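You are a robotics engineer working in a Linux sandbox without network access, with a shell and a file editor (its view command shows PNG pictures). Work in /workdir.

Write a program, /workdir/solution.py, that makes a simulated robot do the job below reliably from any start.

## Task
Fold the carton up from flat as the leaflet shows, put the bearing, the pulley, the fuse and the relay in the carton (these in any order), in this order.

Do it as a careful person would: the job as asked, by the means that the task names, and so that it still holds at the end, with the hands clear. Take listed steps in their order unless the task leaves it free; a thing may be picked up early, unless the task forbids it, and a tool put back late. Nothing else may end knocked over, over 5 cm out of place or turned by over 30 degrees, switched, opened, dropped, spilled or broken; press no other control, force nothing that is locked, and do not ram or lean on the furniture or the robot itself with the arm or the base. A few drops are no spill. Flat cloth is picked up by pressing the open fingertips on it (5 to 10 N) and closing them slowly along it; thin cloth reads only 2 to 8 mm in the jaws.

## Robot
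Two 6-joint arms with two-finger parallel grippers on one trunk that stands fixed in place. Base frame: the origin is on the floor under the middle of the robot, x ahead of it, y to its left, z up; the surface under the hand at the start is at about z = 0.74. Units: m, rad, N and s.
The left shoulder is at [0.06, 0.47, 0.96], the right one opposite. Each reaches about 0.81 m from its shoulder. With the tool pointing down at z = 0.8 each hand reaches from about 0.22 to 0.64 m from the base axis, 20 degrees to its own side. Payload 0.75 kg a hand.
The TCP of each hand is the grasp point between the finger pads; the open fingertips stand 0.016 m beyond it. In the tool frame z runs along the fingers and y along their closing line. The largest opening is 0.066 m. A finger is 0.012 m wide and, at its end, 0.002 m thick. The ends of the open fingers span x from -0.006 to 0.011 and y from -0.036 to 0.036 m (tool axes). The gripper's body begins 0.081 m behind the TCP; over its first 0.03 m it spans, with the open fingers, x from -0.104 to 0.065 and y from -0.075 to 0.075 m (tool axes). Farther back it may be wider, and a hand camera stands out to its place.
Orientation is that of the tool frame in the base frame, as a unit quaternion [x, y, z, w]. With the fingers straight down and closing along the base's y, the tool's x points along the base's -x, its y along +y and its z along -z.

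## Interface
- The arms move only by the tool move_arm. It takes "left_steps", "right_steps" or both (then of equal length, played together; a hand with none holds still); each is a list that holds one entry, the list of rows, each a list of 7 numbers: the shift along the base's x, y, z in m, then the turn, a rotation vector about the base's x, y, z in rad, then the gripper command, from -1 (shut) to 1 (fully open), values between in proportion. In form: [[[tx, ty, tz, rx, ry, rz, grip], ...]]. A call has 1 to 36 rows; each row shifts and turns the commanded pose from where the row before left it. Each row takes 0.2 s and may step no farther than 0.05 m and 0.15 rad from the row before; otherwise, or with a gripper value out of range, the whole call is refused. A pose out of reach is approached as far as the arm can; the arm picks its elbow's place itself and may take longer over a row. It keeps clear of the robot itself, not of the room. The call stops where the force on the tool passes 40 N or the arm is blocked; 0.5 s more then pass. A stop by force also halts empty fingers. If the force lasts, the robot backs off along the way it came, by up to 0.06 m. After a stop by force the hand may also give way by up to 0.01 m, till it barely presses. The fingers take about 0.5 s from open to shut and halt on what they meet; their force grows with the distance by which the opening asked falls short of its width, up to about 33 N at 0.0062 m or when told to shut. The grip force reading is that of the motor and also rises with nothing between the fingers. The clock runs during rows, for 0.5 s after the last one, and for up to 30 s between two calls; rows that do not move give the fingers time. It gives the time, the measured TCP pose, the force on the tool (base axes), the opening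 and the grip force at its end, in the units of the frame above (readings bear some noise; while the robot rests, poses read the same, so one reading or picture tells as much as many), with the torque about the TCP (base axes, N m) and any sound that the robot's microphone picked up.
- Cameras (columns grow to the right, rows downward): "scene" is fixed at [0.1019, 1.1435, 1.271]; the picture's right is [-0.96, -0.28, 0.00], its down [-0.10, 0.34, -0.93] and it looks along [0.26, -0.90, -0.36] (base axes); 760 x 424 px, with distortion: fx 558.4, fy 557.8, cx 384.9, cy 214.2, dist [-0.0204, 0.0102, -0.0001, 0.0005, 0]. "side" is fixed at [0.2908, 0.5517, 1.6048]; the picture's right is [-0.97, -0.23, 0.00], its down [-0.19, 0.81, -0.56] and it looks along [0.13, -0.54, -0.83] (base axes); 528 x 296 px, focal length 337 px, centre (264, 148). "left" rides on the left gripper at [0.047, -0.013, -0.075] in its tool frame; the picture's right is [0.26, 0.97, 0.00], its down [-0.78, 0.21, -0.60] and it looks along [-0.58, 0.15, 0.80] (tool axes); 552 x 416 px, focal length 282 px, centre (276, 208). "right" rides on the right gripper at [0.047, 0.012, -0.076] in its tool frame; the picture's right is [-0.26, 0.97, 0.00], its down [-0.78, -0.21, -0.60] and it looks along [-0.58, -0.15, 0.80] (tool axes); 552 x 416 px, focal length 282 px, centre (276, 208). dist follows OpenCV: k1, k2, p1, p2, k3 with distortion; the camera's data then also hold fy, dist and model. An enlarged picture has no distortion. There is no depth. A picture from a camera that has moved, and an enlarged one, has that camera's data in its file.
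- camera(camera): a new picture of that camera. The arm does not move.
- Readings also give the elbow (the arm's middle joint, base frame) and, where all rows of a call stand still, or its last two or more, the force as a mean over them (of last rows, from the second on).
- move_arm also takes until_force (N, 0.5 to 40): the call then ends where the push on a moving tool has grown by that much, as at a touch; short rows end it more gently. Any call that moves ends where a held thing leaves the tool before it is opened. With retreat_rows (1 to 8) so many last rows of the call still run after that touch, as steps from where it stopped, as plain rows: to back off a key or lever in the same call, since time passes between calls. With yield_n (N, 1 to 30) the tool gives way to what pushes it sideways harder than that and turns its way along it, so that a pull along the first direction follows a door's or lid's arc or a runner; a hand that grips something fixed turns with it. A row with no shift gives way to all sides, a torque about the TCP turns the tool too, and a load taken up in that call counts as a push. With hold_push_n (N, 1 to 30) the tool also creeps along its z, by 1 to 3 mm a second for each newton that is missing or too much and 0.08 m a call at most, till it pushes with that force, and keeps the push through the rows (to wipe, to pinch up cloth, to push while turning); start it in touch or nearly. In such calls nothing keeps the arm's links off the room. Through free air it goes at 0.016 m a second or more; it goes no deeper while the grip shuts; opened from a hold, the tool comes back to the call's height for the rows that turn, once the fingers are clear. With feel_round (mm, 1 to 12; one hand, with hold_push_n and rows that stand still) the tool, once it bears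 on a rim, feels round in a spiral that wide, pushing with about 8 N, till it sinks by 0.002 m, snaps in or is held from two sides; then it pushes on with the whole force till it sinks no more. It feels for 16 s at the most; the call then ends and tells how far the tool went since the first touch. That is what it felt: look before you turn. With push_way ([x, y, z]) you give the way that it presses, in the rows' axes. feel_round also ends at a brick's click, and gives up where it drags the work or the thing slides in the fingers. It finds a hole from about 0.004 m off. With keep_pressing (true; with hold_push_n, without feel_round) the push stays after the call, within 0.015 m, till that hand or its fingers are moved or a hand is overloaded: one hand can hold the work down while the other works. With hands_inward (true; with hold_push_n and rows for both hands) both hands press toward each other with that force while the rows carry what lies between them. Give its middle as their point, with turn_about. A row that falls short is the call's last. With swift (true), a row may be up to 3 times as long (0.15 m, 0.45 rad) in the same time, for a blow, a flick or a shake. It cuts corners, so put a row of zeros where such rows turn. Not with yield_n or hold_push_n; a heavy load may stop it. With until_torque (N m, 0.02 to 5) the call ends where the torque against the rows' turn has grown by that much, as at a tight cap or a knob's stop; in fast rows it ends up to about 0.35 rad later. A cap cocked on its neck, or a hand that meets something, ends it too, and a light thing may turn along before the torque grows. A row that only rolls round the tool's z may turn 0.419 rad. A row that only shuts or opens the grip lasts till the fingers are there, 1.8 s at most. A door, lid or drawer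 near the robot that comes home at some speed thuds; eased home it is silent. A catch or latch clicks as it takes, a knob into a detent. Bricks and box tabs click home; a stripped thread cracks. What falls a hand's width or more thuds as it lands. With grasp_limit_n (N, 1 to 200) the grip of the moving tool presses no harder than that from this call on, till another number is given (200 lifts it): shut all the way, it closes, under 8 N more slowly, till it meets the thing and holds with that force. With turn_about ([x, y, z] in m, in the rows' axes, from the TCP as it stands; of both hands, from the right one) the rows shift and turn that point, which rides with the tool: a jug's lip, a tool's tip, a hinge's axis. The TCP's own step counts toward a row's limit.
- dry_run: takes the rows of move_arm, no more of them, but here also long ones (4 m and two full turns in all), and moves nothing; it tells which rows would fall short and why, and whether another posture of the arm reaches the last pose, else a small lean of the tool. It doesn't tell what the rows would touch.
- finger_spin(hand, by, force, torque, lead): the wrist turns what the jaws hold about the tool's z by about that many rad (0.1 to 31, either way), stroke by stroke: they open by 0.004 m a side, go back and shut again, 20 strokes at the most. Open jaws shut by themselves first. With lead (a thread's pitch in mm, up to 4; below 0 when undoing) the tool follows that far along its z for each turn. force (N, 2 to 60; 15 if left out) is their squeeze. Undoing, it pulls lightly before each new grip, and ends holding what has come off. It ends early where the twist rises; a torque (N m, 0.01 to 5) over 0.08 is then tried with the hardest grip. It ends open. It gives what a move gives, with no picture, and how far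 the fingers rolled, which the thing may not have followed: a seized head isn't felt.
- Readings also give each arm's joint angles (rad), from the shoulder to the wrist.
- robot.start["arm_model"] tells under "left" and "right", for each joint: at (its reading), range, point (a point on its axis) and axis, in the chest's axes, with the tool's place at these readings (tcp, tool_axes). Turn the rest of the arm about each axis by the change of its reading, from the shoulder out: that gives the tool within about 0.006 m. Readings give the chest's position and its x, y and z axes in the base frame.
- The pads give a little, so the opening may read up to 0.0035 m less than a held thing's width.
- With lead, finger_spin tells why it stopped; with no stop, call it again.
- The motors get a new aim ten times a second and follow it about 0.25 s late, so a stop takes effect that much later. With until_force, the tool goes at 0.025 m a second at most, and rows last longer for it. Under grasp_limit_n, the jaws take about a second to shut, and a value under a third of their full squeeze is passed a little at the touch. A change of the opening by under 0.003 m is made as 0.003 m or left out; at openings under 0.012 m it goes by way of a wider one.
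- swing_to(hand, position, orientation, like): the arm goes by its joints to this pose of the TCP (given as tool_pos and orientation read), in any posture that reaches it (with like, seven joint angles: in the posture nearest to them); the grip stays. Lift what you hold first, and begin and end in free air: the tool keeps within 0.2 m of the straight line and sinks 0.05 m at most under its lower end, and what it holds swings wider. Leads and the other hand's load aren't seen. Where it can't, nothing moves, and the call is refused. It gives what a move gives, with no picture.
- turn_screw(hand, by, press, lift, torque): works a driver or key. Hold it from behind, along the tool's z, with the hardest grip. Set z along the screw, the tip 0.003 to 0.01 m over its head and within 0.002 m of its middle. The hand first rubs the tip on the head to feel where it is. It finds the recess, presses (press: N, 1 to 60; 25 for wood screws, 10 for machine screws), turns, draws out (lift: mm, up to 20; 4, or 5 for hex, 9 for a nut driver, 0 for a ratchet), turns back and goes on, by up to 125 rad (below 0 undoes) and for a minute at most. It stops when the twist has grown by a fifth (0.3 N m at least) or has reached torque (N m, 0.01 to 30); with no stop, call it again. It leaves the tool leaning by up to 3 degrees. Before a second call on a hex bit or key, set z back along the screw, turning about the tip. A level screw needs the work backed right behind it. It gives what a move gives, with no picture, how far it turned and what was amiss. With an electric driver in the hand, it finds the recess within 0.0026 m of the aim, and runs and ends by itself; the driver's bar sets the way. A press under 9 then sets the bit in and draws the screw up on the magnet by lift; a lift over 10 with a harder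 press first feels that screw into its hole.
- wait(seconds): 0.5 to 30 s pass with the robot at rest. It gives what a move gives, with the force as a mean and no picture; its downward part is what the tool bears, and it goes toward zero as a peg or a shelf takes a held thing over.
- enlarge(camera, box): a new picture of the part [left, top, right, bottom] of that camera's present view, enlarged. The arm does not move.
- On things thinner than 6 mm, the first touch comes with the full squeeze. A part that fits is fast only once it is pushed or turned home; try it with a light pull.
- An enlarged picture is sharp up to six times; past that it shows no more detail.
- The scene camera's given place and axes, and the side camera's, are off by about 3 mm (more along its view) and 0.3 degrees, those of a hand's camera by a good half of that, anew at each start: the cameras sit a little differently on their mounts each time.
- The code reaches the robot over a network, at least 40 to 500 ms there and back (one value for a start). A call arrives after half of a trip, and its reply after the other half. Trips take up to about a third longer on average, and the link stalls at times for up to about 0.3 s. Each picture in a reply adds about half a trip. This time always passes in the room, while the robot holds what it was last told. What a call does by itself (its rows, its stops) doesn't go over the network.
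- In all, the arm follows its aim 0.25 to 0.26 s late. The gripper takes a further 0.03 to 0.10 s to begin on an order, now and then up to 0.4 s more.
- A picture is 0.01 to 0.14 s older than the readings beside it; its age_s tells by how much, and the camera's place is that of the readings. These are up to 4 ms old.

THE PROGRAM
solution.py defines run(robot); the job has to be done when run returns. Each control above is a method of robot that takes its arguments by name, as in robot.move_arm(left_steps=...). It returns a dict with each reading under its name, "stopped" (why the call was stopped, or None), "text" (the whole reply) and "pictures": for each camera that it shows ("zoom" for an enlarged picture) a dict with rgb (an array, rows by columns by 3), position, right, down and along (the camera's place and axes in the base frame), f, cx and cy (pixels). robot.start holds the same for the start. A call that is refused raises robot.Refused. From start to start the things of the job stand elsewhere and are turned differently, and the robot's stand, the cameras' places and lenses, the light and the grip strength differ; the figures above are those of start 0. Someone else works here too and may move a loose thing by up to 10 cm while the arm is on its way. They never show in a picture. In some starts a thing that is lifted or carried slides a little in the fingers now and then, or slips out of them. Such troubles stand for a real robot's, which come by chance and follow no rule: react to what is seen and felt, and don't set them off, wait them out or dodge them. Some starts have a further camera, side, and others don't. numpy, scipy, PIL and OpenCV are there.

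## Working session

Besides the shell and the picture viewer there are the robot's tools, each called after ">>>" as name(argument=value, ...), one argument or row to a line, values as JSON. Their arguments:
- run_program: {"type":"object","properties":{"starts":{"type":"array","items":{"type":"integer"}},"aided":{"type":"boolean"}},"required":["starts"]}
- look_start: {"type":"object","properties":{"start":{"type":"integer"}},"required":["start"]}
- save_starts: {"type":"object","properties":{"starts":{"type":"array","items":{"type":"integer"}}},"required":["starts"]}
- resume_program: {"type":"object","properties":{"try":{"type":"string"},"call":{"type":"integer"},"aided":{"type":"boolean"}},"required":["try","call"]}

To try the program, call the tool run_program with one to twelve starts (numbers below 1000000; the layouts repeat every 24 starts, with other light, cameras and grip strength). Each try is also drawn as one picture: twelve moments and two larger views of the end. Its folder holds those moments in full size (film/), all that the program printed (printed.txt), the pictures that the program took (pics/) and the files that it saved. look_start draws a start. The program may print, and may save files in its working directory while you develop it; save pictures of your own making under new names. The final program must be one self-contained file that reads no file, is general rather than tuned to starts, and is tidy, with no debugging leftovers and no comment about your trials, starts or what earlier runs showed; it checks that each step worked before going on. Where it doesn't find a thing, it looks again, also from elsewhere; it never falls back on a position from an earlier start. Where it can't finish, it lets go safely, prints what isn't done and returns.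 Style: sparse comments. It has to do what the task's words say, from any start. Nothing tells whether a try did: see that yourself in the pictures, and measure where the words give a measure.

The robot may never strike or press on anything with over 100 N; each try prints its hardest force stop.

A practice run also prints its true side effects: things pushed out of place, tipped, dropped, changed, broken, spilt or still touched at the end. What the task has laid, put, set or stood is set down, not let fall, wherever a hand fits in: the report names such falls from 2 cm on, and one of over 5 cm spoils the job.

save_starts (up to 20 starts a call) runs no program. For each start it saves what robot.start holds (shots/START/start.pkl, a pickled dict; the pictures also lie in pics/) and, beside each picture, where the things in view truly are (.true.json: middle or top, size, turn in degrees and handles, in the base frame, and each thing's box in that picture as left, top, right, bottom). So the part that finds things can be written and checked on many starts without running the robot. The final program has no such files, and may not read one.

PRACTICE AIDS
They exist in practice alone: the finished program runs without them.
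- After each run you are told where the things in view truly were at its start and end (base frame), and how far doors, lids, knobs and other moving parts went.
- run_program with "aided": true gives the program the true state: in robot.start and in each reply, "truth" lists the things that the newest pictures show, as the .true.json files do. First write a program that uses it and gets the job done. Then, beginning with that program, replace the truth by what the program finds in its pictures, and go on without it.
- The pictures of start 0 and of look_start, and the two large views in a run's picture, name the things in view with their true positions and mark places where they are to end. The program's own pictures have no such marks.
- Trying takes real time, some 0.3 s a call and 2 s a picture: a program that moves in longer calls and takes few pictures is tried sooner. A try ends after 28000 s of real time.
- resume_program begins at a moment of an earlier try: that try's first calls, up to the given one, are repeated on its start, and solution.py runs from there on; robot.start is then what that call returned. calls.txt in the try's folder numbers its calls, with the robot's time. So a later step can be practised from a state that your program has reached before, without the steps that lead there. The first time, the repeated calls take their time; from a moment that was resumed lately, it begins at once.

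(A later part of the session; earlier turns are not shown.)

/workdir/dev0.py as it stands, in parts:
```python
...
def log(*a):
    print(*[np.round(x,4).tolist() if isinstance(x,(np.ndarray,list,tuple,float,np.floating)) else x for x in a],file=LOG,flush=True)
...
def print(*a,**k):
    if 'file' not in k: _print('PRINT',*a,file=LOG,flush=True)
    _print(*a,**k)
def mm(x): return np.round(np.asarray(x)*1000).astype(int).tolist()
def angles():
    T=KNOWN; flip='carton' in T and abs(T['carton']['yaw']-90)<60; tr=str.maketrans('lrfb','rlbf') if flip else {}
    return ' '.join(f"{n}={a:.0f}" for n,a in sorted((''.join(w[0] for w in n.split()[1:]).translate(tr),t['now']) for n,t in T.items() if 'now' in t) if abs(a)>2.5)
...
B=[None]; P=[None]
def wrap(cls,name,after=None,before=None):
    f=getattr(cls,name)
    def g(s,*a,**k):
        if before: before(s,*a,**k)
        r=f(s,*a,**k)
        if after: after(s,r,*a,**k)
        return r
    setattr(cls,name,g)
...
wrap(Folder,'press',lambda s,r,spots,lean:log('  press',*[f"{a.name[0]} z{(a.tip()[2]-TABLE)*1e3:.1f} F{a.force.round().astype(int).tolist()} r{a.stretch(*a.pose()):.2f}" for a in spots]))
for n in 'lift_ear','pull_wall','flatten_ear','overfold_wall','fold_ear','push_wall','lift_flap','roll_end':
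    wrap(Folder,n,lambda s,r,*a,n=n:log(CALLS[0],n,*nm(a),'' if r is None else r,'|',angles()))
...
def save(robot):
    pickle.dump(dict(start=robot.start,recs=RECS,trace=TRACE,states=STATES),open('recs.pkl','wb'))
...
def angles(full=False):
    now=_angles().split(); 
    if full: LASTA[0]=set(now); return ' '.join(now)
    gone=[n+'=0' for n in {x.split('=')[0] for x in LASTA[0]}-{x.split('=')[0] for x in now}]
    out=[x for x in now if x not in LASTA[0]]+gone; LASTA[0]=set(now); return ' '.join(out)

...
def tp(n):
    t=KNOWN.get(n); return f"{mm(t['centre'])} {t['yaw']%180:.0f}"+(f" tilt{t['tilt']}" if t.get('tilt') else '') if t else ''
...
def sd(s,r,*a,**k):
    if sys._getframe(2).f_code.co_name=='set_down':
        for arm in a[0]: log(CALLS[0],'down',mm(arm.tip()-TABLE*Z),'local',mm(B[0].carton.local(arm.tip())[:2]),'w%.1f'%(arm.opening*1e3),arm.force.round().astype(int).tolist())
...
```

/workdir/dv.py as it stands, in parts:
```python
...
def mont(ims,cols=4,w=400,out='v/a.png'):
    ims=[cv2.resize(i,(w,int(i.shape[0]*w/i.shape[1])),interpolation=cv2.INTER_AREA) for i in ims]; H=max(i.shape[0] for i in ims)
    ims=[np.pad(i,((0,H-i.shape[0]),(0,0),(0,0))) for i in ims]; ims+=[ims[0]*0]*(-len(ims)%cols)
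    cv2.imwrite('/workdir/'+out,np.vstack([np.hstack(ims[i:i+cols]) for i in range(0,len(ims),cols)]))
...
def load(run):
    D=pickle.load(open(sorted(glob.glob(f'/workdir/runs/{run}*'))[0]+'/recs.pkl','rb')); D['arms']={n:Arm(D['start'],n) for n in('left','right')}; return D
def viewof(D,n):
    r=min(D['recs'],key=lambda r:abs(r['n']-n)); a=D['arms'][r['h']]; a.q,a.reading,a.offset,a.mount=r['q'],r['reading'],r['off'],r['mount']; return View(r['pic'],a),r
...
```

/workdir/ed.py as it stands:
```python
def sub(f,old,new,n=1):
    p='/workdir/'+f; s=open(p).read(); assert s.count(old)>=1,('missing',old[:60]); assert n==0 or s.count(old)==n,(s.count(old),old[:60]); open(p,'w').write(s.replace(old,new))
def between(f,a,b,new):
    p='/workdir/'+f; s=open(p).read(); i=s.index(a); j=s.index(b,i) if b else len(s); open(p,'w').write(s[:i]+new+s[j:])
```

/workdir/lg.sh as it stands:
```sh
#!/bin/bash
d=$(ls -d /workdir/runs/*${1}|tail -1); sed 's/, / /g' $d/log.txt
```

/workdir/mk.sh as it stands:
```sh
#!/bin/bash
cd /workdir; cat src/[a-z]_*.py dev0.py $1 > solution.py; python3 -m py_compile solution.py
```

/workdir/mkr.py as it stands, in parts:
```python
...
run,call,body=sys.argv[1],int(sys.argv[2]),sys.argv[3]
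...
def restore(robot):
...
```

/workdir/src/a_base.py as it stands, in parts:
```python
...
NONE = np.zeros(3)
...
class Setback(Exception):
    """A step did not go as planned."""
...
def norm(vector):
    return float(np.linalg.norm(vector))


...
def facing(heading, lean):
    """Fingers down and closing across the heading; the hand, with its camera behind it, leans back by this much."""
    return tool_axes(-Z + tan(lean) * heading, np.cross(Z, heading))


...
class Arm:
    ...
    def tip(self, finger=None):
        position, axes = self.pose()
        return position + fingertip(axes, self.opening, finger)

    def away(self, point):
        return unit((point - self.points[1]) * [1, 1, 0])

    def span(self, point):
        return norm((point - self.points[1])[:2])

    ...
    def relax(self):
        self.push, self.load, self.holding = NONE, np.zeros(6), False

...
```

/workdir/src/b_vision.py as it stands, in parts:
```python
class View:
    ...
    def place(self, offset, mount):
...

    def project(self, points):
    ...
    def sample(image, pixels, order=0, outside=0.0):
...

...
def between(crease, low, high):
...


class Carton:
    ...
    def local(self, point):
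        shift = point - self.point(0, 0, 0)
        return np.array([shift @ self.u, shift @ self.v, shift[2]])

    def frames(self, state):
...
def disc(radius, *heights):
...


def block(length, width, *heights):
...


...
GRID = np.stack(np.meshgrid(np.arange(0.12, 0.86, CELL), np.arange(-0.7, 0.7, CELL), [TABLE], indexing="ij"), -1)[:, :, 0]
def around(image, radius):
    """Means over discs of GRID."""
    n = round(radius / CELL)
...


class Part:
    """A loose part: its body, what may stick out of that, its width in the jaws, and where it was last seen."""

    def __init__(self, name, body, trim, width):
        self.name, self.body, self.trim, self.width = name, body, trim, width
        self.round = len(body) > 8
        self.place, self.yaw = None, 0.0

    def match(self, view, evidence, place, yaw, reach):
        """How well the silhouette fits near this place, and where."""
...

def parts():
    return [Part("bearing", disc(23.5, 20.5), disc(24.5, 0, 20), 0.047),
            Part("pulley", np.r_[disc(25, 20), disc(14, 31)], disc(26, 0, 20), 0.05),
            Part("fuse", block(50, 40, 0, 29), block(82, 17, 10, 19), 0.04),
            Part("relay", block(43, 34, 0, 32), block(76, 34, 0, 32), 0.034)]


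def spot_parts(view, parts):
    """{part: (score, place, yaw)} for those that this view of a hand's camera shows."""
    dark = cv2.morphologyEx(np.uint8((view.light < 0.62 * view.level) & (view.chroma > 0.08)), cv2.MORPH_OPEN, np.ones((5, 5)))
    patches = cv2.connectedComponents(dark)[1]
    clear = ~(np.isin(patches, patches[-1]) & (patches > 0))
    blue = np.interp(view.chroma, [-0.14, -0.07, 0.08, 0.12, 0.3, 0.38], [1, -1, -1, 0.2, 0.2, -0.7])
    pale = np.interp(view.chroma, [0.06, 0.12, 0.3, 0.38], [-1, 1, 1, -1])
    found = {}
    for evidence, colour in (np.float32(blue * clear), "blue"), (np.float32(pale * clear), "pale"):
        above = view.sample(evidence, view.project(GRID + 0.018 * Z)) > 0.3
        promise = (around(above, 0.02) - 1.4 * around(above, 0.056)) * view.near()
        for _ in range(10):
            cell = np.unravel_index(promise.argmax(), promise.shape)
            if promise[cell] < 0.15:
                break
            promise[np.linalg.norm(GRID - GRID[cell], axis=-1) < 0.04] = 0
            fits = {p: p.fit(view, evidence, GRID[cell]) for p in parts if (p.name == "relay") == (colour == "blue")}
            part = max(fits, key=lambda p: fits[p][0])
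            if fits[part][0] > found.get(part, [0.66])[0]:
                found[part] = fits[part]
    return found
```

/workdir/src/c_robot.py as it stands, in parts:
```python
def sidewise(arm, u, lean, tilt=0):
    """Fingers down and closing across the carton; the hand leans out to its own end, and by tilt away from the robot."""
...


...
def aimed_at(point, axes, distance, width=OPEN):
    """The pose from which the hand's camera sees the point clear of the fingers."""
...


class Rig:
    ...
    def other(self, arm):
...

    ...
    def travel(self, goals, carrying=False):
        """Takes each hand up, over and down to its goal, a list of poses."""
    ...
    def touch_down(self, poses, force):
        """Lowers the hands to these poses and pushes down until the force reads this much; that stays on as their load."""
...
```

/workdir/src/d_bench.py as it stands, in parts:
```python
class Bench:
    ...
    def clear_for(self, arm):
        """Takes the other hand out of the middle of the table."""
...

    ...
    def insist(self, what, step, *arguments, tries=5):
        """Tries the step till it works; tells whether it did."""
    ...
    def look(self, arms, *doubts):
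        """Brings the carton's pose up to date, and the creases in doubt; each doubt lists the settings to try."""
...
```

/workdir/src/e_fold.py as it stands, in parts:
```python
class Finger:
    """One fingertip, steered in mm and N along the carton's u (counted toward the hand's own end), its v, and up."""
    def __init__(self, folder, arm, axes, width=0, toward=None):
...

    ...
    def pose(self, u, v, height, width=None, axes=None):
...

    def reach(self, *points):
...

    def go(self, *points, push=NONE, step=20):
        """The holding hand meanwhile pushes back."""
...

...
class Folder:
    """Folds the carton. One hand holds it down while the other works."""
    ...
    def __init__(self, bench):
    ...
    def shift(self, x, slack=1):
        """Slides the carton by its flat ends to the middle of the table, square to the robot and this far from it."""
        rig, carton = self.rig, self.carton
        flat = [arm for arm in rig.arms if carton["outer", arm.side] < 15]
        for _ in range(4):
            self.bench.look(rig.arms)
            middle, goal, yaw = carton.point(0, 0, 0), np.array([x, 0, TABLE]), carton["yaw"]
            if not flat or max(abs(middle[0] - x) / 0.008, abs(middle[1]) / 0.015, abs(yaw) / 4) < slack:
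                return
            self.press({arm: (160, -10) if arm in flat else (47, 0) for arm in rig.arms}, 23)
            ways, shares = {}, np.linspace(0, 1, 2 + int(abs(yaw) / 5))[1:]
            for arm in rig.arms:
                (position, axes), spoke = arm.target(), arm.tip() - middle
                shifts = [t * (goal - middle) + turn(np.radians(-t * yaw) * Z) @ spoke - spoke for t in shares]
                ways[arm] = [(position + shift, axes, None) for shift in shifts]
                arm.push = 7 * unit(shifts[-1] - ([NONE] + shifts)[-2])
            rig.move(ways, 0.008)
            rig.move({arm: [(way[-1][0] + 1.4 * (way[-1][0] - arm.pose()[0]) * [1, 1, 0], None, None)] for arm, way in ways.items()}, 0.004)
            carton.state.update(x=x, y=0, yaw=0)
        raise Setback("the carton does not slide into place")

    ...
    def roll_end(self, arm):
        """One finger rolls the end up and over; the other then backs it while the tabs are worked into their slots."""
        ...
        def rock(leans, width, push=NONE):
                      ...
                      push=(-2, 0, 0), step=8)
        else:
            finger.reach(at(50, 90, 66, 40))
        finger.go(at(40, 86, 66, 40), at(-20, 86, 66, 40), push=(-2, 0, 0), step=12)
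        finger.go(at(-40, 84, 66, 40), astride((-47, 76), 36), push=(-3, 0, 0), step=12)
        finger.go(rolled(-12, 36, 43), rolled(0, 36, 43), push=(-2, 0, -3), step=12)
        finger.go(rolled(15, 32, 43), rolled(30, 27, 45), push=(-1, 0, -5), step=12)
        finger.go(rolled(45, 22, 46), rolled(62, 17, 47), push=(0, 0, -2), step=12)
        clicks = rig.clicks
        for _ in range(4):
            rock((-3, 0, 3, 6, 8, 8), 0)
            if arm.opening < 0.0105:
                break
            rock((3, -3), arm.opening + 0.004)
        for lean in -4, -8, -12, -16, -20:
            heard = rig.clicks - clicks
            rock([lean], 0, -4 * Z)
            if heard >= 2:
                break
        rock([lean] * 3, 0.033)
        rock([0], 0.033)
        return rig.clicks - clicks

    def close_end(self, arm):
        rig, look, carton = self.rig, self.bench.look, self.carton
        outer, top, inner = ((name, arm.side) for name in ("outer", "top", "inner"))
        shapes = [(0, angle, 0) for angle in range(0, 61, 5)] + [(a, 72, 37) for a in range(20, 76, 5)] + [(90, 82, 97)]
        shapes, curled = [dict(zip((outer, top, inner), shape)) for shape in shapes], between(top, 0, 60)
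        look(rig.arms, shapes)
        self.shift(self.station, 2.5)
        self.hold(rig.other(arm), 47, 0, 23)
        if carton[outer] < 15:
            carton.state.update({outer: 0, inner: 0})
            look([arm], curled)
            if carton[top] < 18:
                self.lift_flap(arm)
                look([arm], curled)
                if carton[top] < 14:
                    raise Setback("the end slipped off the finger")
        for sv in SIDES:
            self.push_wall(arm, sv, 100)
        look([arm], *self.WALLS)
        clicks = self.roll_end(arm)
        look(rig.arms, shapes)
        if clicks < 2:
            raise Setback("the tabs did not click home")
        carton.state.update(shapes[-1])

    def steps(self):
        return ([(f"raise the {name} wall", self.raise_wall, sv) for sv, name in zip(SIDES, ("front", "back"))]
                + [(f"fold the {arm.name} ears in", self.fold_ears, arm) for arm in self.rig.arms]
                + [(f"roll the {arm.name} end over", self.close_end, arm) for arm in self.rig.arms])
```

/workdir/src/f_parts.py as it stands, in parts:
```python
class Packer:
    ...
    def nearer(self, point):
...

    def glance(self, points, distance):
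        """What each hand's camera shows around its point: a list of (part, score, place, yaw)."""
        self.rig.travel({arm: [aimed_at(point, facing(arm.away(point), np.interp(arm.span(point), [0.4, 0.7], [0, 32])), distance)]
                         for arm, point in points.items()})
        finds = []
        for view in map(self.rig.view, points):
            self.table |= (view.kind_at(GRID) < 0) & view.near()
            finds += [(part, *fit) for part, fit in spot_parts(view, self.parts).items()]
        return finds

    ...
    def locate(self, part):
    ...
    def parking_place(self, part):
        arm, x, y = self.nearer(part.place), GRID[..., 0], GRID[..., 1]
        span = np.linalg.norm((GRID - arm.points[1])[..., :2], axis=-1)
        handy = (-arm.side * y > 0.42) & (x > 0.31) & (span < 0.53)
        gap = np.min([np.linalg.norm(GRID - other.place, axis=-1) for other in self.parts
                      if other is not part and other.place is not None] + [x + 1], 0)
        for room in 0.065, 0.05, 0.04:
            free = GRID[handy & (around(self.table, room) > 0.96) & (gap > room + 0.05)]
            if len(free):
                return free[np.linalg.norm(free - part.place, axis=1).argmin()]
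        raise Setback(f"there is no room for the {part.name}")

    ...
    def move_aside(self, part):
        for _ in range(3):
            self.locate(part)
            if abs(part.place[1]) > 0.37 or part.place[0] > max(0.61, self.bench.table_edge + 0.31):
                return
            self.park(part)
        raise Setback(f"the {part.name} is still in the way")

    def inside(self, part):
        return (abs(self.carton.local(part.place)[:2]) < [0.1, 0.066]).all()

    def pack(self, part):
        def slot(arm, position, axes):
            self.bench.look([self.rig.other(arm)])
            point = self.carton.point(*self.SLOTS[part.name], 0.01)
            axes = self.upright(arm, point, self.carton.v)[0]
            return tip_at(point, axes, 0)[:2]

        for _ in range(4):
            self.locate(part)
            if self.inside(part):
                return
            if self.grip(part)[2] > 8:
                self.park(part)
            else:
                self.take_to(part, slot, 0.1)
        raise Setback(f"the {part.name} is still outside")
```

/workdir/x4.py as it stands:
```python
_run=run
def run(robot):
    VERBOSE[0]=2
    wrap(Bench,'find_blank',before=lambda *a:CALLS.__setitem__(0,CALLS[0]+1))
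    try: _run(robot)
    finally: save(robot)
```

>>> run_program(
  starts=[4],
  aided=true,
)

```text
start 4: the program ran to its end; ended at 1306 s after 792 calls; force stops 0; side effects: none; picture: runs/050_start4/film.png
truly, at the start (base frame, m): carton middle [0.412, -0.015, 0.741], turned -88.0 degrees; bearing middle [0.458, 0.274, 0.75], turned 107.0 degrees; carton inside top [0.416, -0.014, 0.743], turned -88.0 degrees; pulley middle [0.488, 0.381, 0.755], turned 166.0 degrees; fuse middle [0.283, -0.354, 0.754], turned 149.0 degrees; relay middle [0.627, -0.362, 0.756], turned 27.0 degrees; carton left front ear middle [0.302, 0.131, 0.741], turned to 0.0 degrees (shut 90.0, open 0.0); carton left outer wall middle [0.407, 0.133, 0.741], turned to 0.0 degrees (shut 90.0, open 0.0); carton left wall top middle [0.405, 0.165, 0.741], turned to 0.0 degrees (shut 90.0, open 0.0); carton left inner wall middle [0.404, 0.197, 0.741], turned to 0.0 degrees (shut 90.0, open 0.0); carton right front ear middle [0.314, -0.168, 0.741], turned to 0.0 degrees (shut 90.0, open 0.0); carton front wall middle [0.307, -0.019, 0.741], turned to 0.0 degrees (shut 90.0, open 0.0); carton right outer wall middle [0.418, -0.162, 0.741], turned to 0.0 degrees (shut 90.0, open 0.0); carton right wall top middle [0.42, -0.194, 0.741], turned to 0.0 degrees (shut 90.0, open 0.0); carton right inner wall middle [0.421, -0.226, 0.741], turned to 0.0 degrees (shut 90.0, open 0.0); carton left back ear middle [0.511, 0.139, 0.741], turned to 0.0 degrees (shut 90.0, open 0.0)
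truly, at the end (base frame, m): carton middle [0.415, 0.013, 0.741], turned -88.0 degrees; bearing middle [0.377, 0.071, 0.753], turned 118.0 degrees; carton inside top [0.419, 0.013, 0.743], turned -88.0 degrees; pulley middle [0.441, 0.073, 0.758], turned 179.0 degrees; fuse middle [0.412, -0.053, 0.757], turned -176.0 degrees; relay middle [0.422, 0.007, 0.759], turned 2.0 degrees; carton left wall top middle [0.411, 0.128, 0.8], turned to 76.5 degrees (shut 90.0, open 0.0); carton right wall top middle [0.42, -0.102, 0.8], turned to 80.9 degrees (shut 90.0, open 0.0); carton left outer wall middle [0.411, 0.131, 0.771], turned to 89.7 degrees (shut 90.0, open 0.0); carton right outer wall middle [0.42, -0.105, 0.771], turned to 89.6 degrees (shut 90.0, open 0.0); carton left inner wall middle [0.411, 0.124, 0.772], turned to 102.6 degrees (shut 90.0, open 0.0); carton right inner wall middle [0.42, -0.098, 0.772], turned to 98.3 degrees (shut 90.0, open 0.0); carton left front ear middle [0.368, 0.126, 0.77], turned to 89.6 degrees (shut 90.0, open 0.0); carton left back ear middle [0.453, 0.13, 0.77], turned to 89.6 degrees (shut 90.0, open 0.0); carton right front ear middle [0.378, -0.104, 0.77], turned to 89.6 degrees (shut 90.0, open 0.0); carton right back ear middle [0.462, -0.1, 0.77], turned to 89.6 degrees (shut 90.0, open 0.0)
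truly, parts that move: carton left front ear turns from 90 (shut) to 0 (open) degrees: 0 at the start, -76.7 to 105.8 on the way, 89.6 at the end; carton left outer wall turns from 90 (shut) to 0 (open) degrees: 0 at the start, -0.1 to 92 on the way, 89.7 at the end; carton left wall top turns from 90 (shut) to 0 (open) degrees: 0 at the start, 0 to 79.5 on the way, 76.5 at the end; carton left inner wall turns from 90 (shut) to 0 (open) degrees: 0 at the start, -0.2 to 118.3 on the way, 102.6 at the end; carton right front ear turns from 90 (shut) to 0 (open) degrees: 0 at the start, -76.7 to 90 on the way, 89.6 at the end; carton front wall turns from 90 (shut) to 0 (open) degrees: 0 at the start, 0 to 160.8 on the way, 89.3 at the end; carton right outer wall turns from 90 (shut) to 0 (open) degrees: 0 at the start, -2.4 to 90.5 on the way, 89.6 at the end; carton right wall top turns from 90 (shut) to 0 (open) degrees: 0 at the start, -0.1 to 99.7 on the way, 80.9 at the end
Trying to roll the left end over: the tabs did not click home.
Trying to put the fuse in the carton: the fuse is not to be seen.
Trying to put the fuse in the carton: the fuse is not to be seen.
Trying to put the fuse in the carton: the fuse is not to be seen.
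Trying to put the fuse in the carton: the fuse is not to be seen.
Trying to put the fuse in the carton: the fuse is not to be seen.
Trying to put the relay in the carton: the relay is not to be seen.
Trying to put the relay in the carton: the relay is not to be seen.
Trying to put the relay in the carton: the relay is not to be seen.
Trying to put the relay in the carton: the relay is not to be seen.
Trying to put the relay in the carton: the relay is not to be seen.
Trying to put the fuse in the carton: the fuse is not to be seen.
Trying to put the fuse in the carton: the fuse is not to be seen.
Trying to put the relay in the carton: the relay is not to be seen.
Trying to put the relay in the carton: the relay is not to be seen.
Not done: put the fuse in the carton; put the relay in the carton
```

```bash
cd /workdir && ./lg.sh | grep -E 'PRINT|STOP|TXT|roll_end|^==' | cut -c1-130; ./lg.sh | cut -c1-130 | sed -n '/== .* put the bearing/,$p' | grep -v '^=='
```

```text
== 0 find the blank
== 16 look over the table
== 25 move the bearing aside
== 42 move the pulley aside
== 44 move the fuse aside
== 62 move the relay aside
== 64 raise the front wall
== 124 raise the back wall
== 181 fold the left ears in
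== 192 fold the right ears in
== 206 roll the left end over
STOP 241 stopped in row 2 (left hand): the held thing left the tool; the commanded pose is now the measured one
250 roll_end left 0 | 
PRINT Trying to roll the left end over: the tabs did not click home.
  TXT 278 heard: click click
281 roll_end left 2 | 
== 284 roll the right end over
STOP 314 stopped in row 2 (right hand): the held thing left the tool; the commanded pose is now the measured one
  TXT 320 heard: click click
323 roll_end right 2 | 
== 326 put the bearing in the carton
== 343 put the pulley in the carton
== 360 put the fuse in the carton
PRINT Trying to put the fuse in the carton: the fuse is not to be seen.
PRINT Trying to put the fuse in the carton: the fuse is not to be seen.
PRINT Trying to put the fuse in the carton: the fuse is not to be seen.
PRINT Trying to put the fuse in the carton: the fuse is not to be seen.
PRINT Trying to put the fuse in the carton: the fuse is not to be seen.
== 517 put the relay in the carton
PRINT Trying to put the relay in the carton: the relay is not to be seen.
PRINT Trying to put the relay in the carton: the relay is not to be seen.
PRINT Trying to put the relay in the carton: the relay is not to be seen.
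PRINT Trying to put the relay in the carton: the relay is not to be seen.
PRINT Trying to put the relay in the carton: the relay is not to be seen.
== 673 put the bearing in the carton
== 675 put the pulley in the carton
== 677 put the fuse in the carton
PRINT Trying to put the fuse in the carton: the fuse is not to be seen.
PRINT Trying to put the fuse in the carton: the fuse is not to be seen.
== 734 put the relay in the carton
PRINT Trying to put the relay in the carton: the relay is not to be seen.
PRINT Trying to put the relay in the carton: the relay is not to be seen.
PRINT Not done: put the fuse in the carton; put the relay in the carton
328 confirm bearing [376 421] 0 | [369 423 750] 108
331 pick bearing tip [377 422 6] lean 0 w46.2 [4 0 8]
333 look r [413 7] -0.8 z0.2 q0.95 n200 | c=[411 4] 0 
339 down [379 64 10] local [-56 -35] w46.2 [1 1 14]
343 confirm bearing [381 65] 0 | [375 67 753] 117
345 confirm pulley [495 378] 0 | [488 381 755] 166
348 pick pulley tip [497 378 8] lean 0 w49.1 [0 -1 5]
350 look r [414 12] 0.1 z0.2 q0.96 n188 | c=[412 8] 1 
356 down [444 66 12] local [-54 30] w49.1 [-2 2 16]
360 confirm pulley [447 68] 0 | [440 71 758] 179
363 confirm fuse [305 -428] 147 | [304 -430 754] 148
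366 pick fuse tip [305 -430 6] lean 0 w39.3 [-2 -1 3]
368 look l [417 12] 1.5 z0.4 q0.93 n306 | c=[414 12] 2 
375 down [413 -48 6] local [60 -5] w39.3 [-1 0 14]
379 confirm fuse NO [413 -48] | [411 -47 757] 3
388 survey r0.92[62 -37] r0.92[62 -36] r0.90[62 -36]
403 survey r0.87[62 -36] p0.75[42 -5] p0.75[42 -4]
PRINT Trying to put the fuse in the carton: the fuse is not to be seen.
407 confirm fuse NO [413 -48] | [411 -47 757] 3
416 survey r0.94[62 -37] r0.91[62 -36] r0.91[62 -36]
431 survey r0.87[62 -36] p0.77[42 -5] p0.75[42 -4]
PRINT Trying to put the fuse in the carton: the fuse is not to be seen.
435 confirm fuse NO [413 -48] | [411 -47 757] 3
444 survey r0.92[62 -37] r0.91[62 -36] r0.91[62 -36]
459 survey r0.88[62 -36] p0.75[42 -4] p0.75[42 -5]
PRINT Trying to put the fuse in the carton: the fuse is not to be seen.
463 confirm fuse NO [413 -48] | [411 -47 757] 3
472 survey r0.93[62 -37] r0.91[62 -36] r0.91[62 -36]
487 survey r0.87[62 -36] p0.75[42 -5] p0.74[42 -4]
PRINT Trying to put the fuse in the carton: the fuse is not to be seen.
491 confirm fuse NO [413 -48] | [411 -47 757] 3
500 survey r0.93[62 -37] r0.92[62 -36] r0.91[62 -36]
515 survey r0.88[62 -36] p0.76[42 -5] p0.74[42 -4]
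PRINT Trying to put the fuse in the carton: the fuse is not to be seen.
519 confirm relay [621 -361] 27 | [627 -362 756] 27
522 pick relay tip [622 -362 6] lean 0 w33.0 [-8 -3 4]
524 look l [417 12] 1.6 z0.4 q0.94 n307 | c=[414 12] 2 
530 down [415 6 8] local [6 -2] w33.0 [-4 -6 13]
535 confirm relay NO [415 6] | [422 7 759] 2
544 survey
559 survey p0.79[42 -6]
PRINT Trying to put the relay in the carton: the relay is not to be seen.
563 confirm relay NO [415 6] | [422 7 759] 2
572 survey
587 survey p0.81[42 -6]
PRINT Trying to put the relay in the carton: the relay is not to be seen.
591 confirm relay NO [415 6] | [422 7 759] 2
600 survey
615 survey p0.78[42 -6]
PRINT Trying to put the relay in the carton: the relay is not to be seen.
619 confirm relay NO [415 6] | [422 7 759] 2
628 survey
643 survey p0.80[42 -6] p0.66[78 -58]
PRINT Trying to put the relay in the carton: the relay is not to be seen.
647 confirm relay NO [415 6] | [422 7 759] 2
656 survey
671 survey p0.79[42 -6]
PRINT Trying to put the relay in the carton: the relay is not to be seen.
675 confirm bearing [382 69] 0 | [377 71 753] 118
677 confirm pulley [447 69] 0 | [441 73 758] 179
680 confirm fuse NO [413 -48] | [412 -53 757] 4
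689 survey
704 survey p0.79[42 -6]
PRINT Trying to put the fuse in the carton: the fuse is not to be seen.
708 confirm fuse NO [413 -48] | [412 -53 757] 4
717 survey
732 survey p0.79[42 -6]
PRINT Trying to put the fuse in the carton: the fuse is not to be seen.
736 confirm relay NO [415 6] | [422 7 759] 2
745 survey
760 survey p0.81[42 -6]
PRINT Trying to put the relay in the carton: the relay is not to be seen.
764 confirm relay NO [415 6] | [422 7 759] 2
773 survey
788 survey p0.80[42 -6]
PRINT Trying to put the relay in the carton: the relay is not to be seen.
PRINT Not done: put the fuse in the carton; put the relay in the carton
```

```bash
cd /workdir; python3 - <<'E'
from dv import *
D=load('050'); ims=[]
for n in 379,535,675:
    v,r=viewof(D,n); ims+=[v.picture['rgb'][...,::-1],np.dstack([np.uint8(np.clip(v.chroma*400+60,0,255))]*3)]; print(v.level)
mont(ims[::2]+ims[1::2],3,420)
E
./lg.sh | cut -c1-130 | sed -n '/== 206/,/250 roll_end/p' | tail -17
```

```text
114.49198
95.79324
102.50181
    [227 0 19] at [233 2 18] w14 [-9 8 7] 16 lwt=26
    [191 0 73] at [190 -1 71] w50 [9 -2 -8] 19 liw=11 low=17 lwt=52
    [98 0 86] at [97 0 88] w66 [-5 5 4] 17 bw=82 fw=83 lbe=85 lfe=86 liw=13 low=67 lwt=66
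    [71 0 76] at [73 2 78] w62 [-10 12 8] 14 lbe=103 lfe=105 liw=10 low=92 lwt=58
    [68 0 58] at [69 4 61] w57 [-7 9 7] 18 lfe=106 liw=23 lwt=68
    [71 0 36] at [75 2 33] w48 [-5 8 5] 17 bw=83 fw=84 lbe=92 lfe=91 liw=65 low=90 lwt=63
STOP 241 stopped in row 2 (left hand): the held thing left the tool; the commanded pose is now the measured one
    [87 0 16] at [91 3 17] w30 [1 0 5] 17 bw=84 lfe=92 liw=80 lwt=76
    rock [115 19] lean 7 w9.2 [7 -1 3] lbe=90 lfe=90 liw=118 lwt=62 rfe=79
    rock [116 18] lean -5 w8.8 [-11 16 11] liw=108 lwt=72
    rock [116 18] lean -9 w10.3 [-12 18 10] lwt=73
    rock [117 17] lean -12 w13.0 [-12 18 8] liw=105 lwt=75
    rock [118 17] lean -17 w16.8 [-10 19 8] liw=104 lwt=76
    rock [119 16] lean -20 w19.9 [-11 21 8] bw=85 fw=85 liw=103 lwt=77
    rock [114 14] lean -21 w33.6 [-1 5 0] lbe=91 lfe=91 liw=104 lwt=75
    rock [105 18] lean -0 w33.0 [10 -9 -5] lbe=90 lfe=90 liw=105 lwt=74
250 roll_end left 0 | 
```

View /workdir/v/a.png

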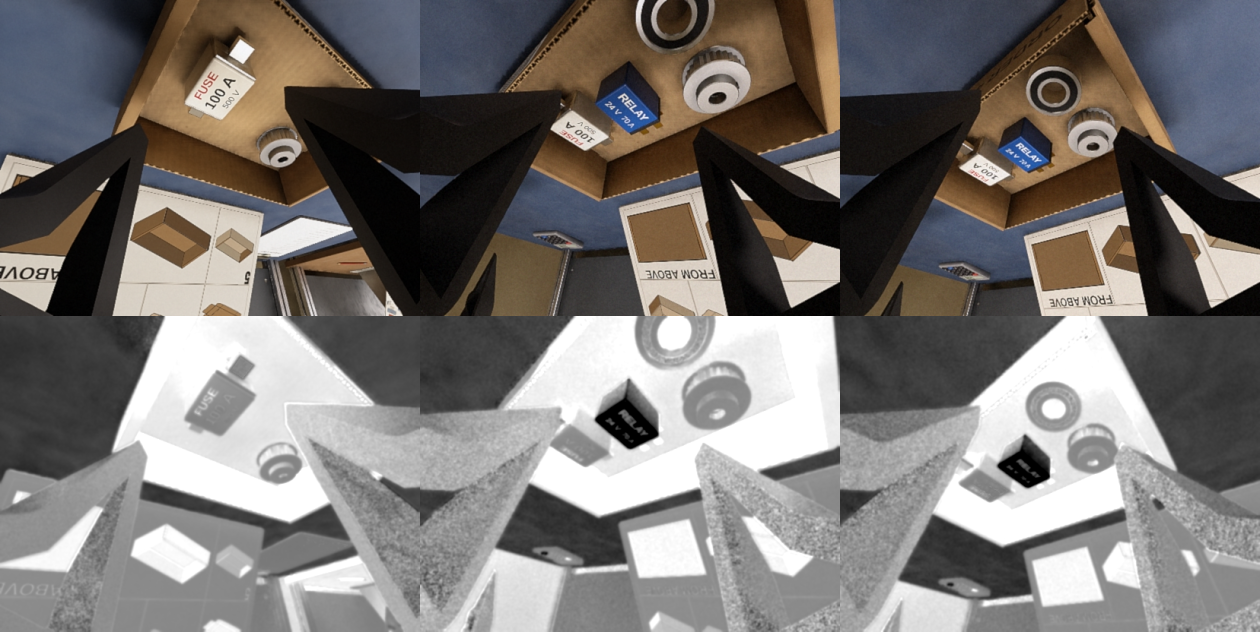

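```bash
cd /workdir && python3 - <<'E'
from ed import *
# vision: shared evidence
between('src/b_vision.py','def spot_parts(view, parts):','        above = view','''def colours(view):
    """How far each pixel of a hand's camera speaks for a blue part and for a pale one. The fingers say nothing."""
    dark = cv2.morphologyEx(np.uint8((view.light < 0.62 * view.level) & (view.chroma > 0.08)), cv2.MORPH_OPEN, np.ones((5, 5)))
    patches = cv2.connectedComponents(dark)[1]
    clear = ~(np.isin(patches, patches[-1]) & (patches > 0))
    blue = np.interp(view.chroma, [-0.14, -0.07, 0.08, 0.12, 0.3, 0.38], [1, -1, -1, 0.2, 0.2, -0.7])
    pale = np.interp(view.chroma, [0.06, 0.12, 0.3, 0.38], [-1, 1, 1, -1])
    return {"blue": np.float32(blue * clear), "pale": np.float32(pale * clear)}


def spot_parts(view, parts):
    """{part: (score, place, yaw)} for those that this view of a hand's camera shows on the table."""
    found = {}
    for colour, evidence in colours(view).items():
''')
sub('src/b_vision.py','''if (p.name == "relay") == (colour == "blue")}''','''if p.colour == colour}''')
sub('src/b_vision.py','''    def __init__(self, name, body, trim, width):
        self.name, self.body, self.trim, self.width = name, body, trim, width
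''','''    def __init__(self, name, colour, body, trim):
        self.name, self.colour, self.body, self.trim = name, colour, body, trim
''')
sub('src/b_vision.py','what may stick out of that, its width in the jaws, and where','what may stick out of that, and where')
between('src/b_vision.py','def parts():','def colours','''def parts():
    return [Part("bearing", "pale", disc(23.5, 20.5), disc(24.5, 0, 20)),
            Part("pulley", "pale", np.r_[disc(25, 20), disc(14, 31)], disc(26, 0, 20)),
            Part("relay", "blue", block(43, 34, 0, 32), block(76, 34, 0, 32)),
            Part("fuse", "pale", block(50, 40, 0, 29), block(82, 17, 10, 19))]


''')
sub('src/b_vision.py','''        shift = point - self.point(0, 0, 0)
        return np.array([shift @ self.u, shift @ self.v, shift[2]])
''','''        return (point - self.point(0, 0, 0)) @ np.column_stack([self.u, self.v, Z])

    def holds(self, point):
        return (abs(self.local(point)[..., :2]) < [0.1, 0.066]).all(-1)
''')
sub('src/f_parts.py','''        self.rig.travel({arm: [aimed_at(point, facing(arm.away(point), np.interp(arm.span(point), [0.4, 0.7], [0, 32])), distance)]
                         for arm, point in points.items()})
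        finds = []
        for view in map(self.rig.view, points):
''','''        finds = []
        for view in self.views(points, distance):
''')
sub('src/f_parts.py','''    def glance(''','''    def views(self, points, distance):
        self.rig.travel({arm: [aimed_at(point, facing(arm.away(point), np.interp(arm.span(point), [0.4, 0.7], [0, 32])), distance)]
                         for arm, point in points.items()})
        return [self.rig.view(arm) for arm in points]

    def glance(''')
between('src/f_parts.py','    def inside(self, part):','    def pack(','''    def gap(self, part):
        """Distance of each cell of GRID from the other parts."""
        places = [other.place for other in self.parts if other is not part and other.place is not None]
        return np.min([np.linalg.norm(GRID - place, axis=-1) for place in places or [NONE]], 0)

    def lies_inside(self, part):
        """Looks into the carton, if that is where the part was let go. Only its top keeps its colour there."""
        if part.place is None or norm(part.place - self.carton.point(0, 0, 0)) > 0.16:
            return False
        for arm in self.nearer(part.place), self.rig.other(self.nearer(part.place)):
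            self.bench.clear_for(arm)
            view, = self.views({arm: self.carton.point(arm.side * 0.02, 0, 0)}, 0.24)
            top = view.sample(colours(view)[part.colour], view.project(GRID + (part.body[:, 2].max() - 0.002) * Z)) > 0.3
            share = around(top, 0.02) * (self.carton.holds(GRID) & (self.gap(part) > 0.038))
            if share.max() > 0.5:
                part.place = GRID[np.unravel_index(share.argmax(), share.shape)]
                return True
        return False

''')
between('src/f_parts.py','        gap = np.min([np.linalg.norm(GRID - other.place','        for room in','')
sub('src/f_parts.py','(gap > room + 0.05)','(self.gap(part) > room + 0.05)')
sub('src/f_parts.py','''            self.locate(part)
            if self.inside(part):
                return
''','''            if self.lies_inside(part):
                return
            self.locate(part)
            if self.carton.holds(part.place):
                return
''')
# fold
sub('src/e_fold.py','''        clicks = rig.clicks
        for _ in range(4):''','''        for _ in range(4):''')
sub('src/e_fold.py','''            heard = rig.clicks - clicks
''','''            heard = rig.clicks
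''')
sub('src/e_fold.py','''        rock([0], 0.033)
        return rig.clicks - clicks
''','''        rock([0], 0.033)

    def seat_end(self, arm):
        """Presses on top of the rolled end, which takes the tabs all the way down."""
        finger = Finger(self, arm, sidewise(arm, self.carton.u, -3))
        finger.reach((113, 0, 74))
        self.rig.touch_down({arm: finger.pose(113, 0, 63)}, 24)
        arm.relax()
        finger.go((113, 0, 80))
''')
sub('src/e_fold.py','''        clicks = self.roll_end(arm)
        look(rig.arms, shapes)
        if clicks < 2:
            raise Setback("the tabs did not click home")
        carton.state.update(shapes[-1])
''','''        self.roll_end(arm)
        look(rig.arms, shapes)
        if carton[outer] < 80:
            raise Setback("the end sprang open")
        carton.state.update(shapes[-1])
        self.seat_end(arm)
        if rig.clicks < 2:
            raise Setback("the tabs did not click home")
        rig.clicks = 0
''')
sub('src/e_fold.py','(90, 82, 97)','(90, 80, 99)')
sub('dev0.py',"'lift_flap','roll_end'","'lift_flap','roll_end','seat_end'")
open('dev0.py','a').write('''
wrap(Packer,'lies_inside',lambda s,r,p:log(CALLS[0],'inside',p.name,mm(p.place[:2]),'|',tp(p.name)) if r else None)
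def sd2(s,r,*a,**k):
    if sys._getframe(2).f_code.co_name=='seat_end':
        for arm in a[0]: log('  seat',mm(B[0].carton.local(arm.tip())),arm.force.round().astype(int).tolist(),angles())
wrap(Rig,'touch_down',sd2)
''')
sub('dev0.py',"sys._getframe(2).f_code.co_name=='set_down'","sys._getframe(3).f_code.co_name=='set_down'")
E
cat > y.py <<'E'
def run(robot):
    VERBOSE[0]=2; b,k=restore(robot); f=Folder(b); f.ground={b.rig.left:.003,b.rig.right:0}
    try:
        for a in b.rig.arms: b.look(b.rig.arms); f.seat_end(a)
        for _ in range(2):
            for p in k.parts: b.insist('pack '+p.name,k.pack,p,tries=1)
    finally: save(robot)
E
python3 - <<'E'
import pickle
p='/workdir/runs/050_start4/recs.pkl'; D=pickle.load(open(p,'rb')); S=D['states'][326]; S['parts']=[S['parts'][i] for i in (0,1,3,2)]; pickle.dump(D,open(p,'wb'))
E
python3 mkr.py 050 326 y.py
```

```text
runs/050_start4
323 580.8 s move_arm
324 585.6 s move_arm
325 585.7 s camera
326 586.1 s camera
327 590.5 s move_arm
328 590.7 s camera
329 593.0 s move_arm
```

>>> resume_program(
  try="050_start4",
  call=324,
  aided=true,
)

```text
start 4: the program ran to its end; ended at 746 s after 101 calls; force stops 0; side effects: none; picture: runs/051_start4/film.png
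truly, at the start (base frame, m): carton middle [0.412, -0.015, 0.741], turned -88.0 degrees; bearing middle [0.458, 0.274, 0.75], turned 107.0 degrees; carton inside top [0.416, -0.014, 0.743], turned -88.0 degrees; pulley middle [0.488, 0.381, 0.755], turned 166.0 degrees; fuse middle [0.283, -0.354, 0.754], turned 149.0 degrees; relay middle [0.627, -0.362, 0.756], turned 27.0 degrees; carton left front ear middle [0.302, 0.131, 0.741], turned to 0.0 degrees (shut 90.0, open 0.0); carton left outer wall middle [0.407, 0.133, 0.741], turned to 0.0 degrees (shut 90.0, open 0.0); carton left wall top middle [0.405, 0.165, 0.741], turned to 0.0 degrees (shut 90.0, open 0.0); carton left inner wall middle [0.404, 0.197, 0.741], turned to 0.0 degrees (shut 90.0, open 0.0); carton right front ear middle [0.314, -0.168, 0.741], turned to 0.0 degrees (shut 90.0, open 0.0); carton front wall middle [0.307, -0.019, 0.741], turned to 0.0 degrees (shut 90.0, open 0.0); carton right outer wall middle [0.418, -0.162, 0.741], turned to 0.0 degrees (shut 90.0, open 0.0); carton right wall top middle [0.42, -0.194, 0.741], turned to 0.0 degrees (shut 90.0, open 0.0); carton right inner wall middle [0.421, -0.226, 0.741], turned to 0.0 degrees (shut 90.0, open 0.0); carton left back ear middle [0.511, 0.139, 0.741], turned to 0.0 degrees (shut 90.0, open 0.0)
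truly, at the end (base frame, m): carton middle [0.414, 0.011, 0.741], turned -88.0 degrees; bearing middle [0.375, 0.07, 0.753], turned 117.0 degrees; carton inside top [0.418, 0.011, 0.743], turned -88.0 degrees; pulley middle [0.441, 0.071, 0.758], turned 179.0 degrees; fuse middle [0.412, -0.049, 0.757], turned -178.0 degrees; relay middle [0.421, 0.011, 0.759], turned 1.0 degrees; carton right wall top middle [0.417, -0.104, 0.799], turned to 92.2 degrees (shut 90.0, open 0.0); carton right front ear middle [0.375, -0.105, 0.77], turned to 89.6 degrees (shut 90.0, open 0.0); carton right inner wall middle [0.417, -0.1, 0.771], turned to 87.1 degrees (shut 90.0, open 0.0); carton right outer wall middle [0.417, -0.107, 0.771], turned to 89.5 degrees (shut 90.0, open 0.0); carton front wall middle [0.337, 0.009, 0.771], turned to 89.4 degrees (shut 90.0, open 0.0); carton right back ear middle [0.459, -0.103, 0.77], turned to 89.6 degrees (shut 90.0, open 0.0); carton left wall top middle [0.411, 0.126, 0.799], turned to 91.2 degrees (shut 90.0, open 0.0); carton back wall middle [0.491, 0.013, 0.771], turned to 89.4 degrees (shut 90.0, open 0.0); carton left outer wall middle [0.411, 0.13, 0.771], turned to 89.5 degrees (shut 90.0, open 0.0); carton left inner wall middle [0.411, 0.123, 0.771], turned to 88.1 degrees (shut 90.0, open 0.0)
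truly, parts that move: carton left front ear turns from 90 (shut) to 0 (open) degrees: 0 at the start, -76.7 to 105.8 on the way, 89.6 at the end; carton left outer wall turns from 90 (shut) to 0 (open) degrees: 0 at the start, -0.1 to 92 on the way, 89.5 at the end; carton left wall top turns from 90 (shut) to 0 (open) degrees: 0 at the start, 0 to 91.9 on the way, 91.2 at the end; carton left inner wall turns from 90 (shut) to 0 (open) degrees: 0 at the start, -0.2 to 118.3 on the way, 88.1 at the end; carton right front ear turns from 90 (shut) to 0 (open) degrees: 0 at the start, -76.7 to 90 on the way, 89.6 at the end; carton front wall turns from 90 (shut) to 0 (open) degrees: 0 at the start, 0 to 160.8 on the way, 89.4 at the end; carton right outer wall turns from 90 (shut) to 0 (open) degrees: 0 at the start, -2.4 to 90.5 on the way, 89.5 at the end; carton right wall top turns from 90 (shut) to 0 (open) degrees: 0 at the start, -0.1 to 99.7 on the way, 92.2 at the end
```

```bash
cd /workdir && ./lg.sh | grep -v '^==' | cut -c1-150
```

```text
3 look lr [412 5] -0.8 z0.9 q0.95 n486 | c=[411 4] 0 
  seat [-113 -2 62] [-1 1 25] bw=89 fw=89 lbe=90 lfe=90 liw=88 low=90 lwt=92 rbe=90 rfe=90 riw=98 row=90 rwt=81
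    [113 0 80] at [113 -1 80] w0 [1 -2 -6]  lwt=91
10 seat_end left  | 
13 look lr [412 6] -0.9 z0.9 q0.96 n487 | c=[411 4] 0 
  seat [112 -3 59] [-3 -3 24] riw=88 rwt=93
    [113 0 80] at [112 -1 81] w0 [1 2 -6]  riw=87 rwt=92
20 seat_end right  | 
23 confirm bearing [377 421] 0 | [369 423 750] 108
26 pick bearing tip [377 422 6] lean 0 w46.2 [-4 0 4]
28 look r [413 8] -0.8 z0.2 q0.95 n200 | c=[411 4] 0 
34 down [378 64 10] local [-56 -36] w46.2 [-3 4 14]
38 inside bearing [376 64] | [374 67 753] 116
40 confirm pulley [495 377] 0 | [488 381 755] 166
43 pick pulley tip [496 379 7] lean 0 w49.1 [0 -1 6]
45 look r [413 10] -0.6 z0.3 q0.96 n190 | c=[411 8] 0 
50 down [443 65 11] local [-55 30] w49.1 [6 -6 15]
54 inside pulley [428 76] | [440 70 758] 179
57 confirm relay [621 -362] 27 | [627 -362 756] 27
60 pick relay tip [620 -363 7] lean 0 w33.0 [1 -1 4]
62 look l [416 10] 0.8 z0.5 q0.93 n300 | c=[413 10] 2 
68 down [413 5 9] local [5 -3] w33.0 [-4 -4 15]
73 inside relay [424 4] | [421 6 759] 2
76 confirm fuse [305 -428] 147 | [304 -430 754] 148
79 pick fuse tip [305 -430 6] lean 0 w39.5 [2 0 6]
81 look l [416 12] 0.9 z0.4 q0.95 n302 | c=[414 12] 2 
87 down [413 -50 7] local [62 -4] w39.5 [5 6 13]
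91 inside fuse [404 -48] | [412 -49 757] 2
94 inside bearing [380 64] | [375 70 753] 117
96 inside pulley [428 76] | [441 71 758] 179
98 inside relay [412 8] | [421 11 759] 1
101 inside fuse [420 -44] | [412 -49 757] 2
```

```bash
cd /workdir; cat > sm.sh <<'E'
#!/bin/bash
# summary of all logs of a run number
for d in /workdir/runs/$1*; do echo "## $(basename $d) calls $(wc -l < $d/calls.txt) $(grep -h '^edge' $d/log.txt)"; awk '/^==/{c=$2} /^[0-9]+ /{c=$1} /^STOP/&&!/left the tool/{print substr($0,1,90)} /^PRINT/{print c, substr($0,7,130)}' $d/log.txt | sed 's/Trying to //; s/(the readings.*//'; grep -A12 Traceback $d/printed.txt; done
E
chmod +x sm.sh; ./mk.sh x4.py
```

```text
(no output)
```

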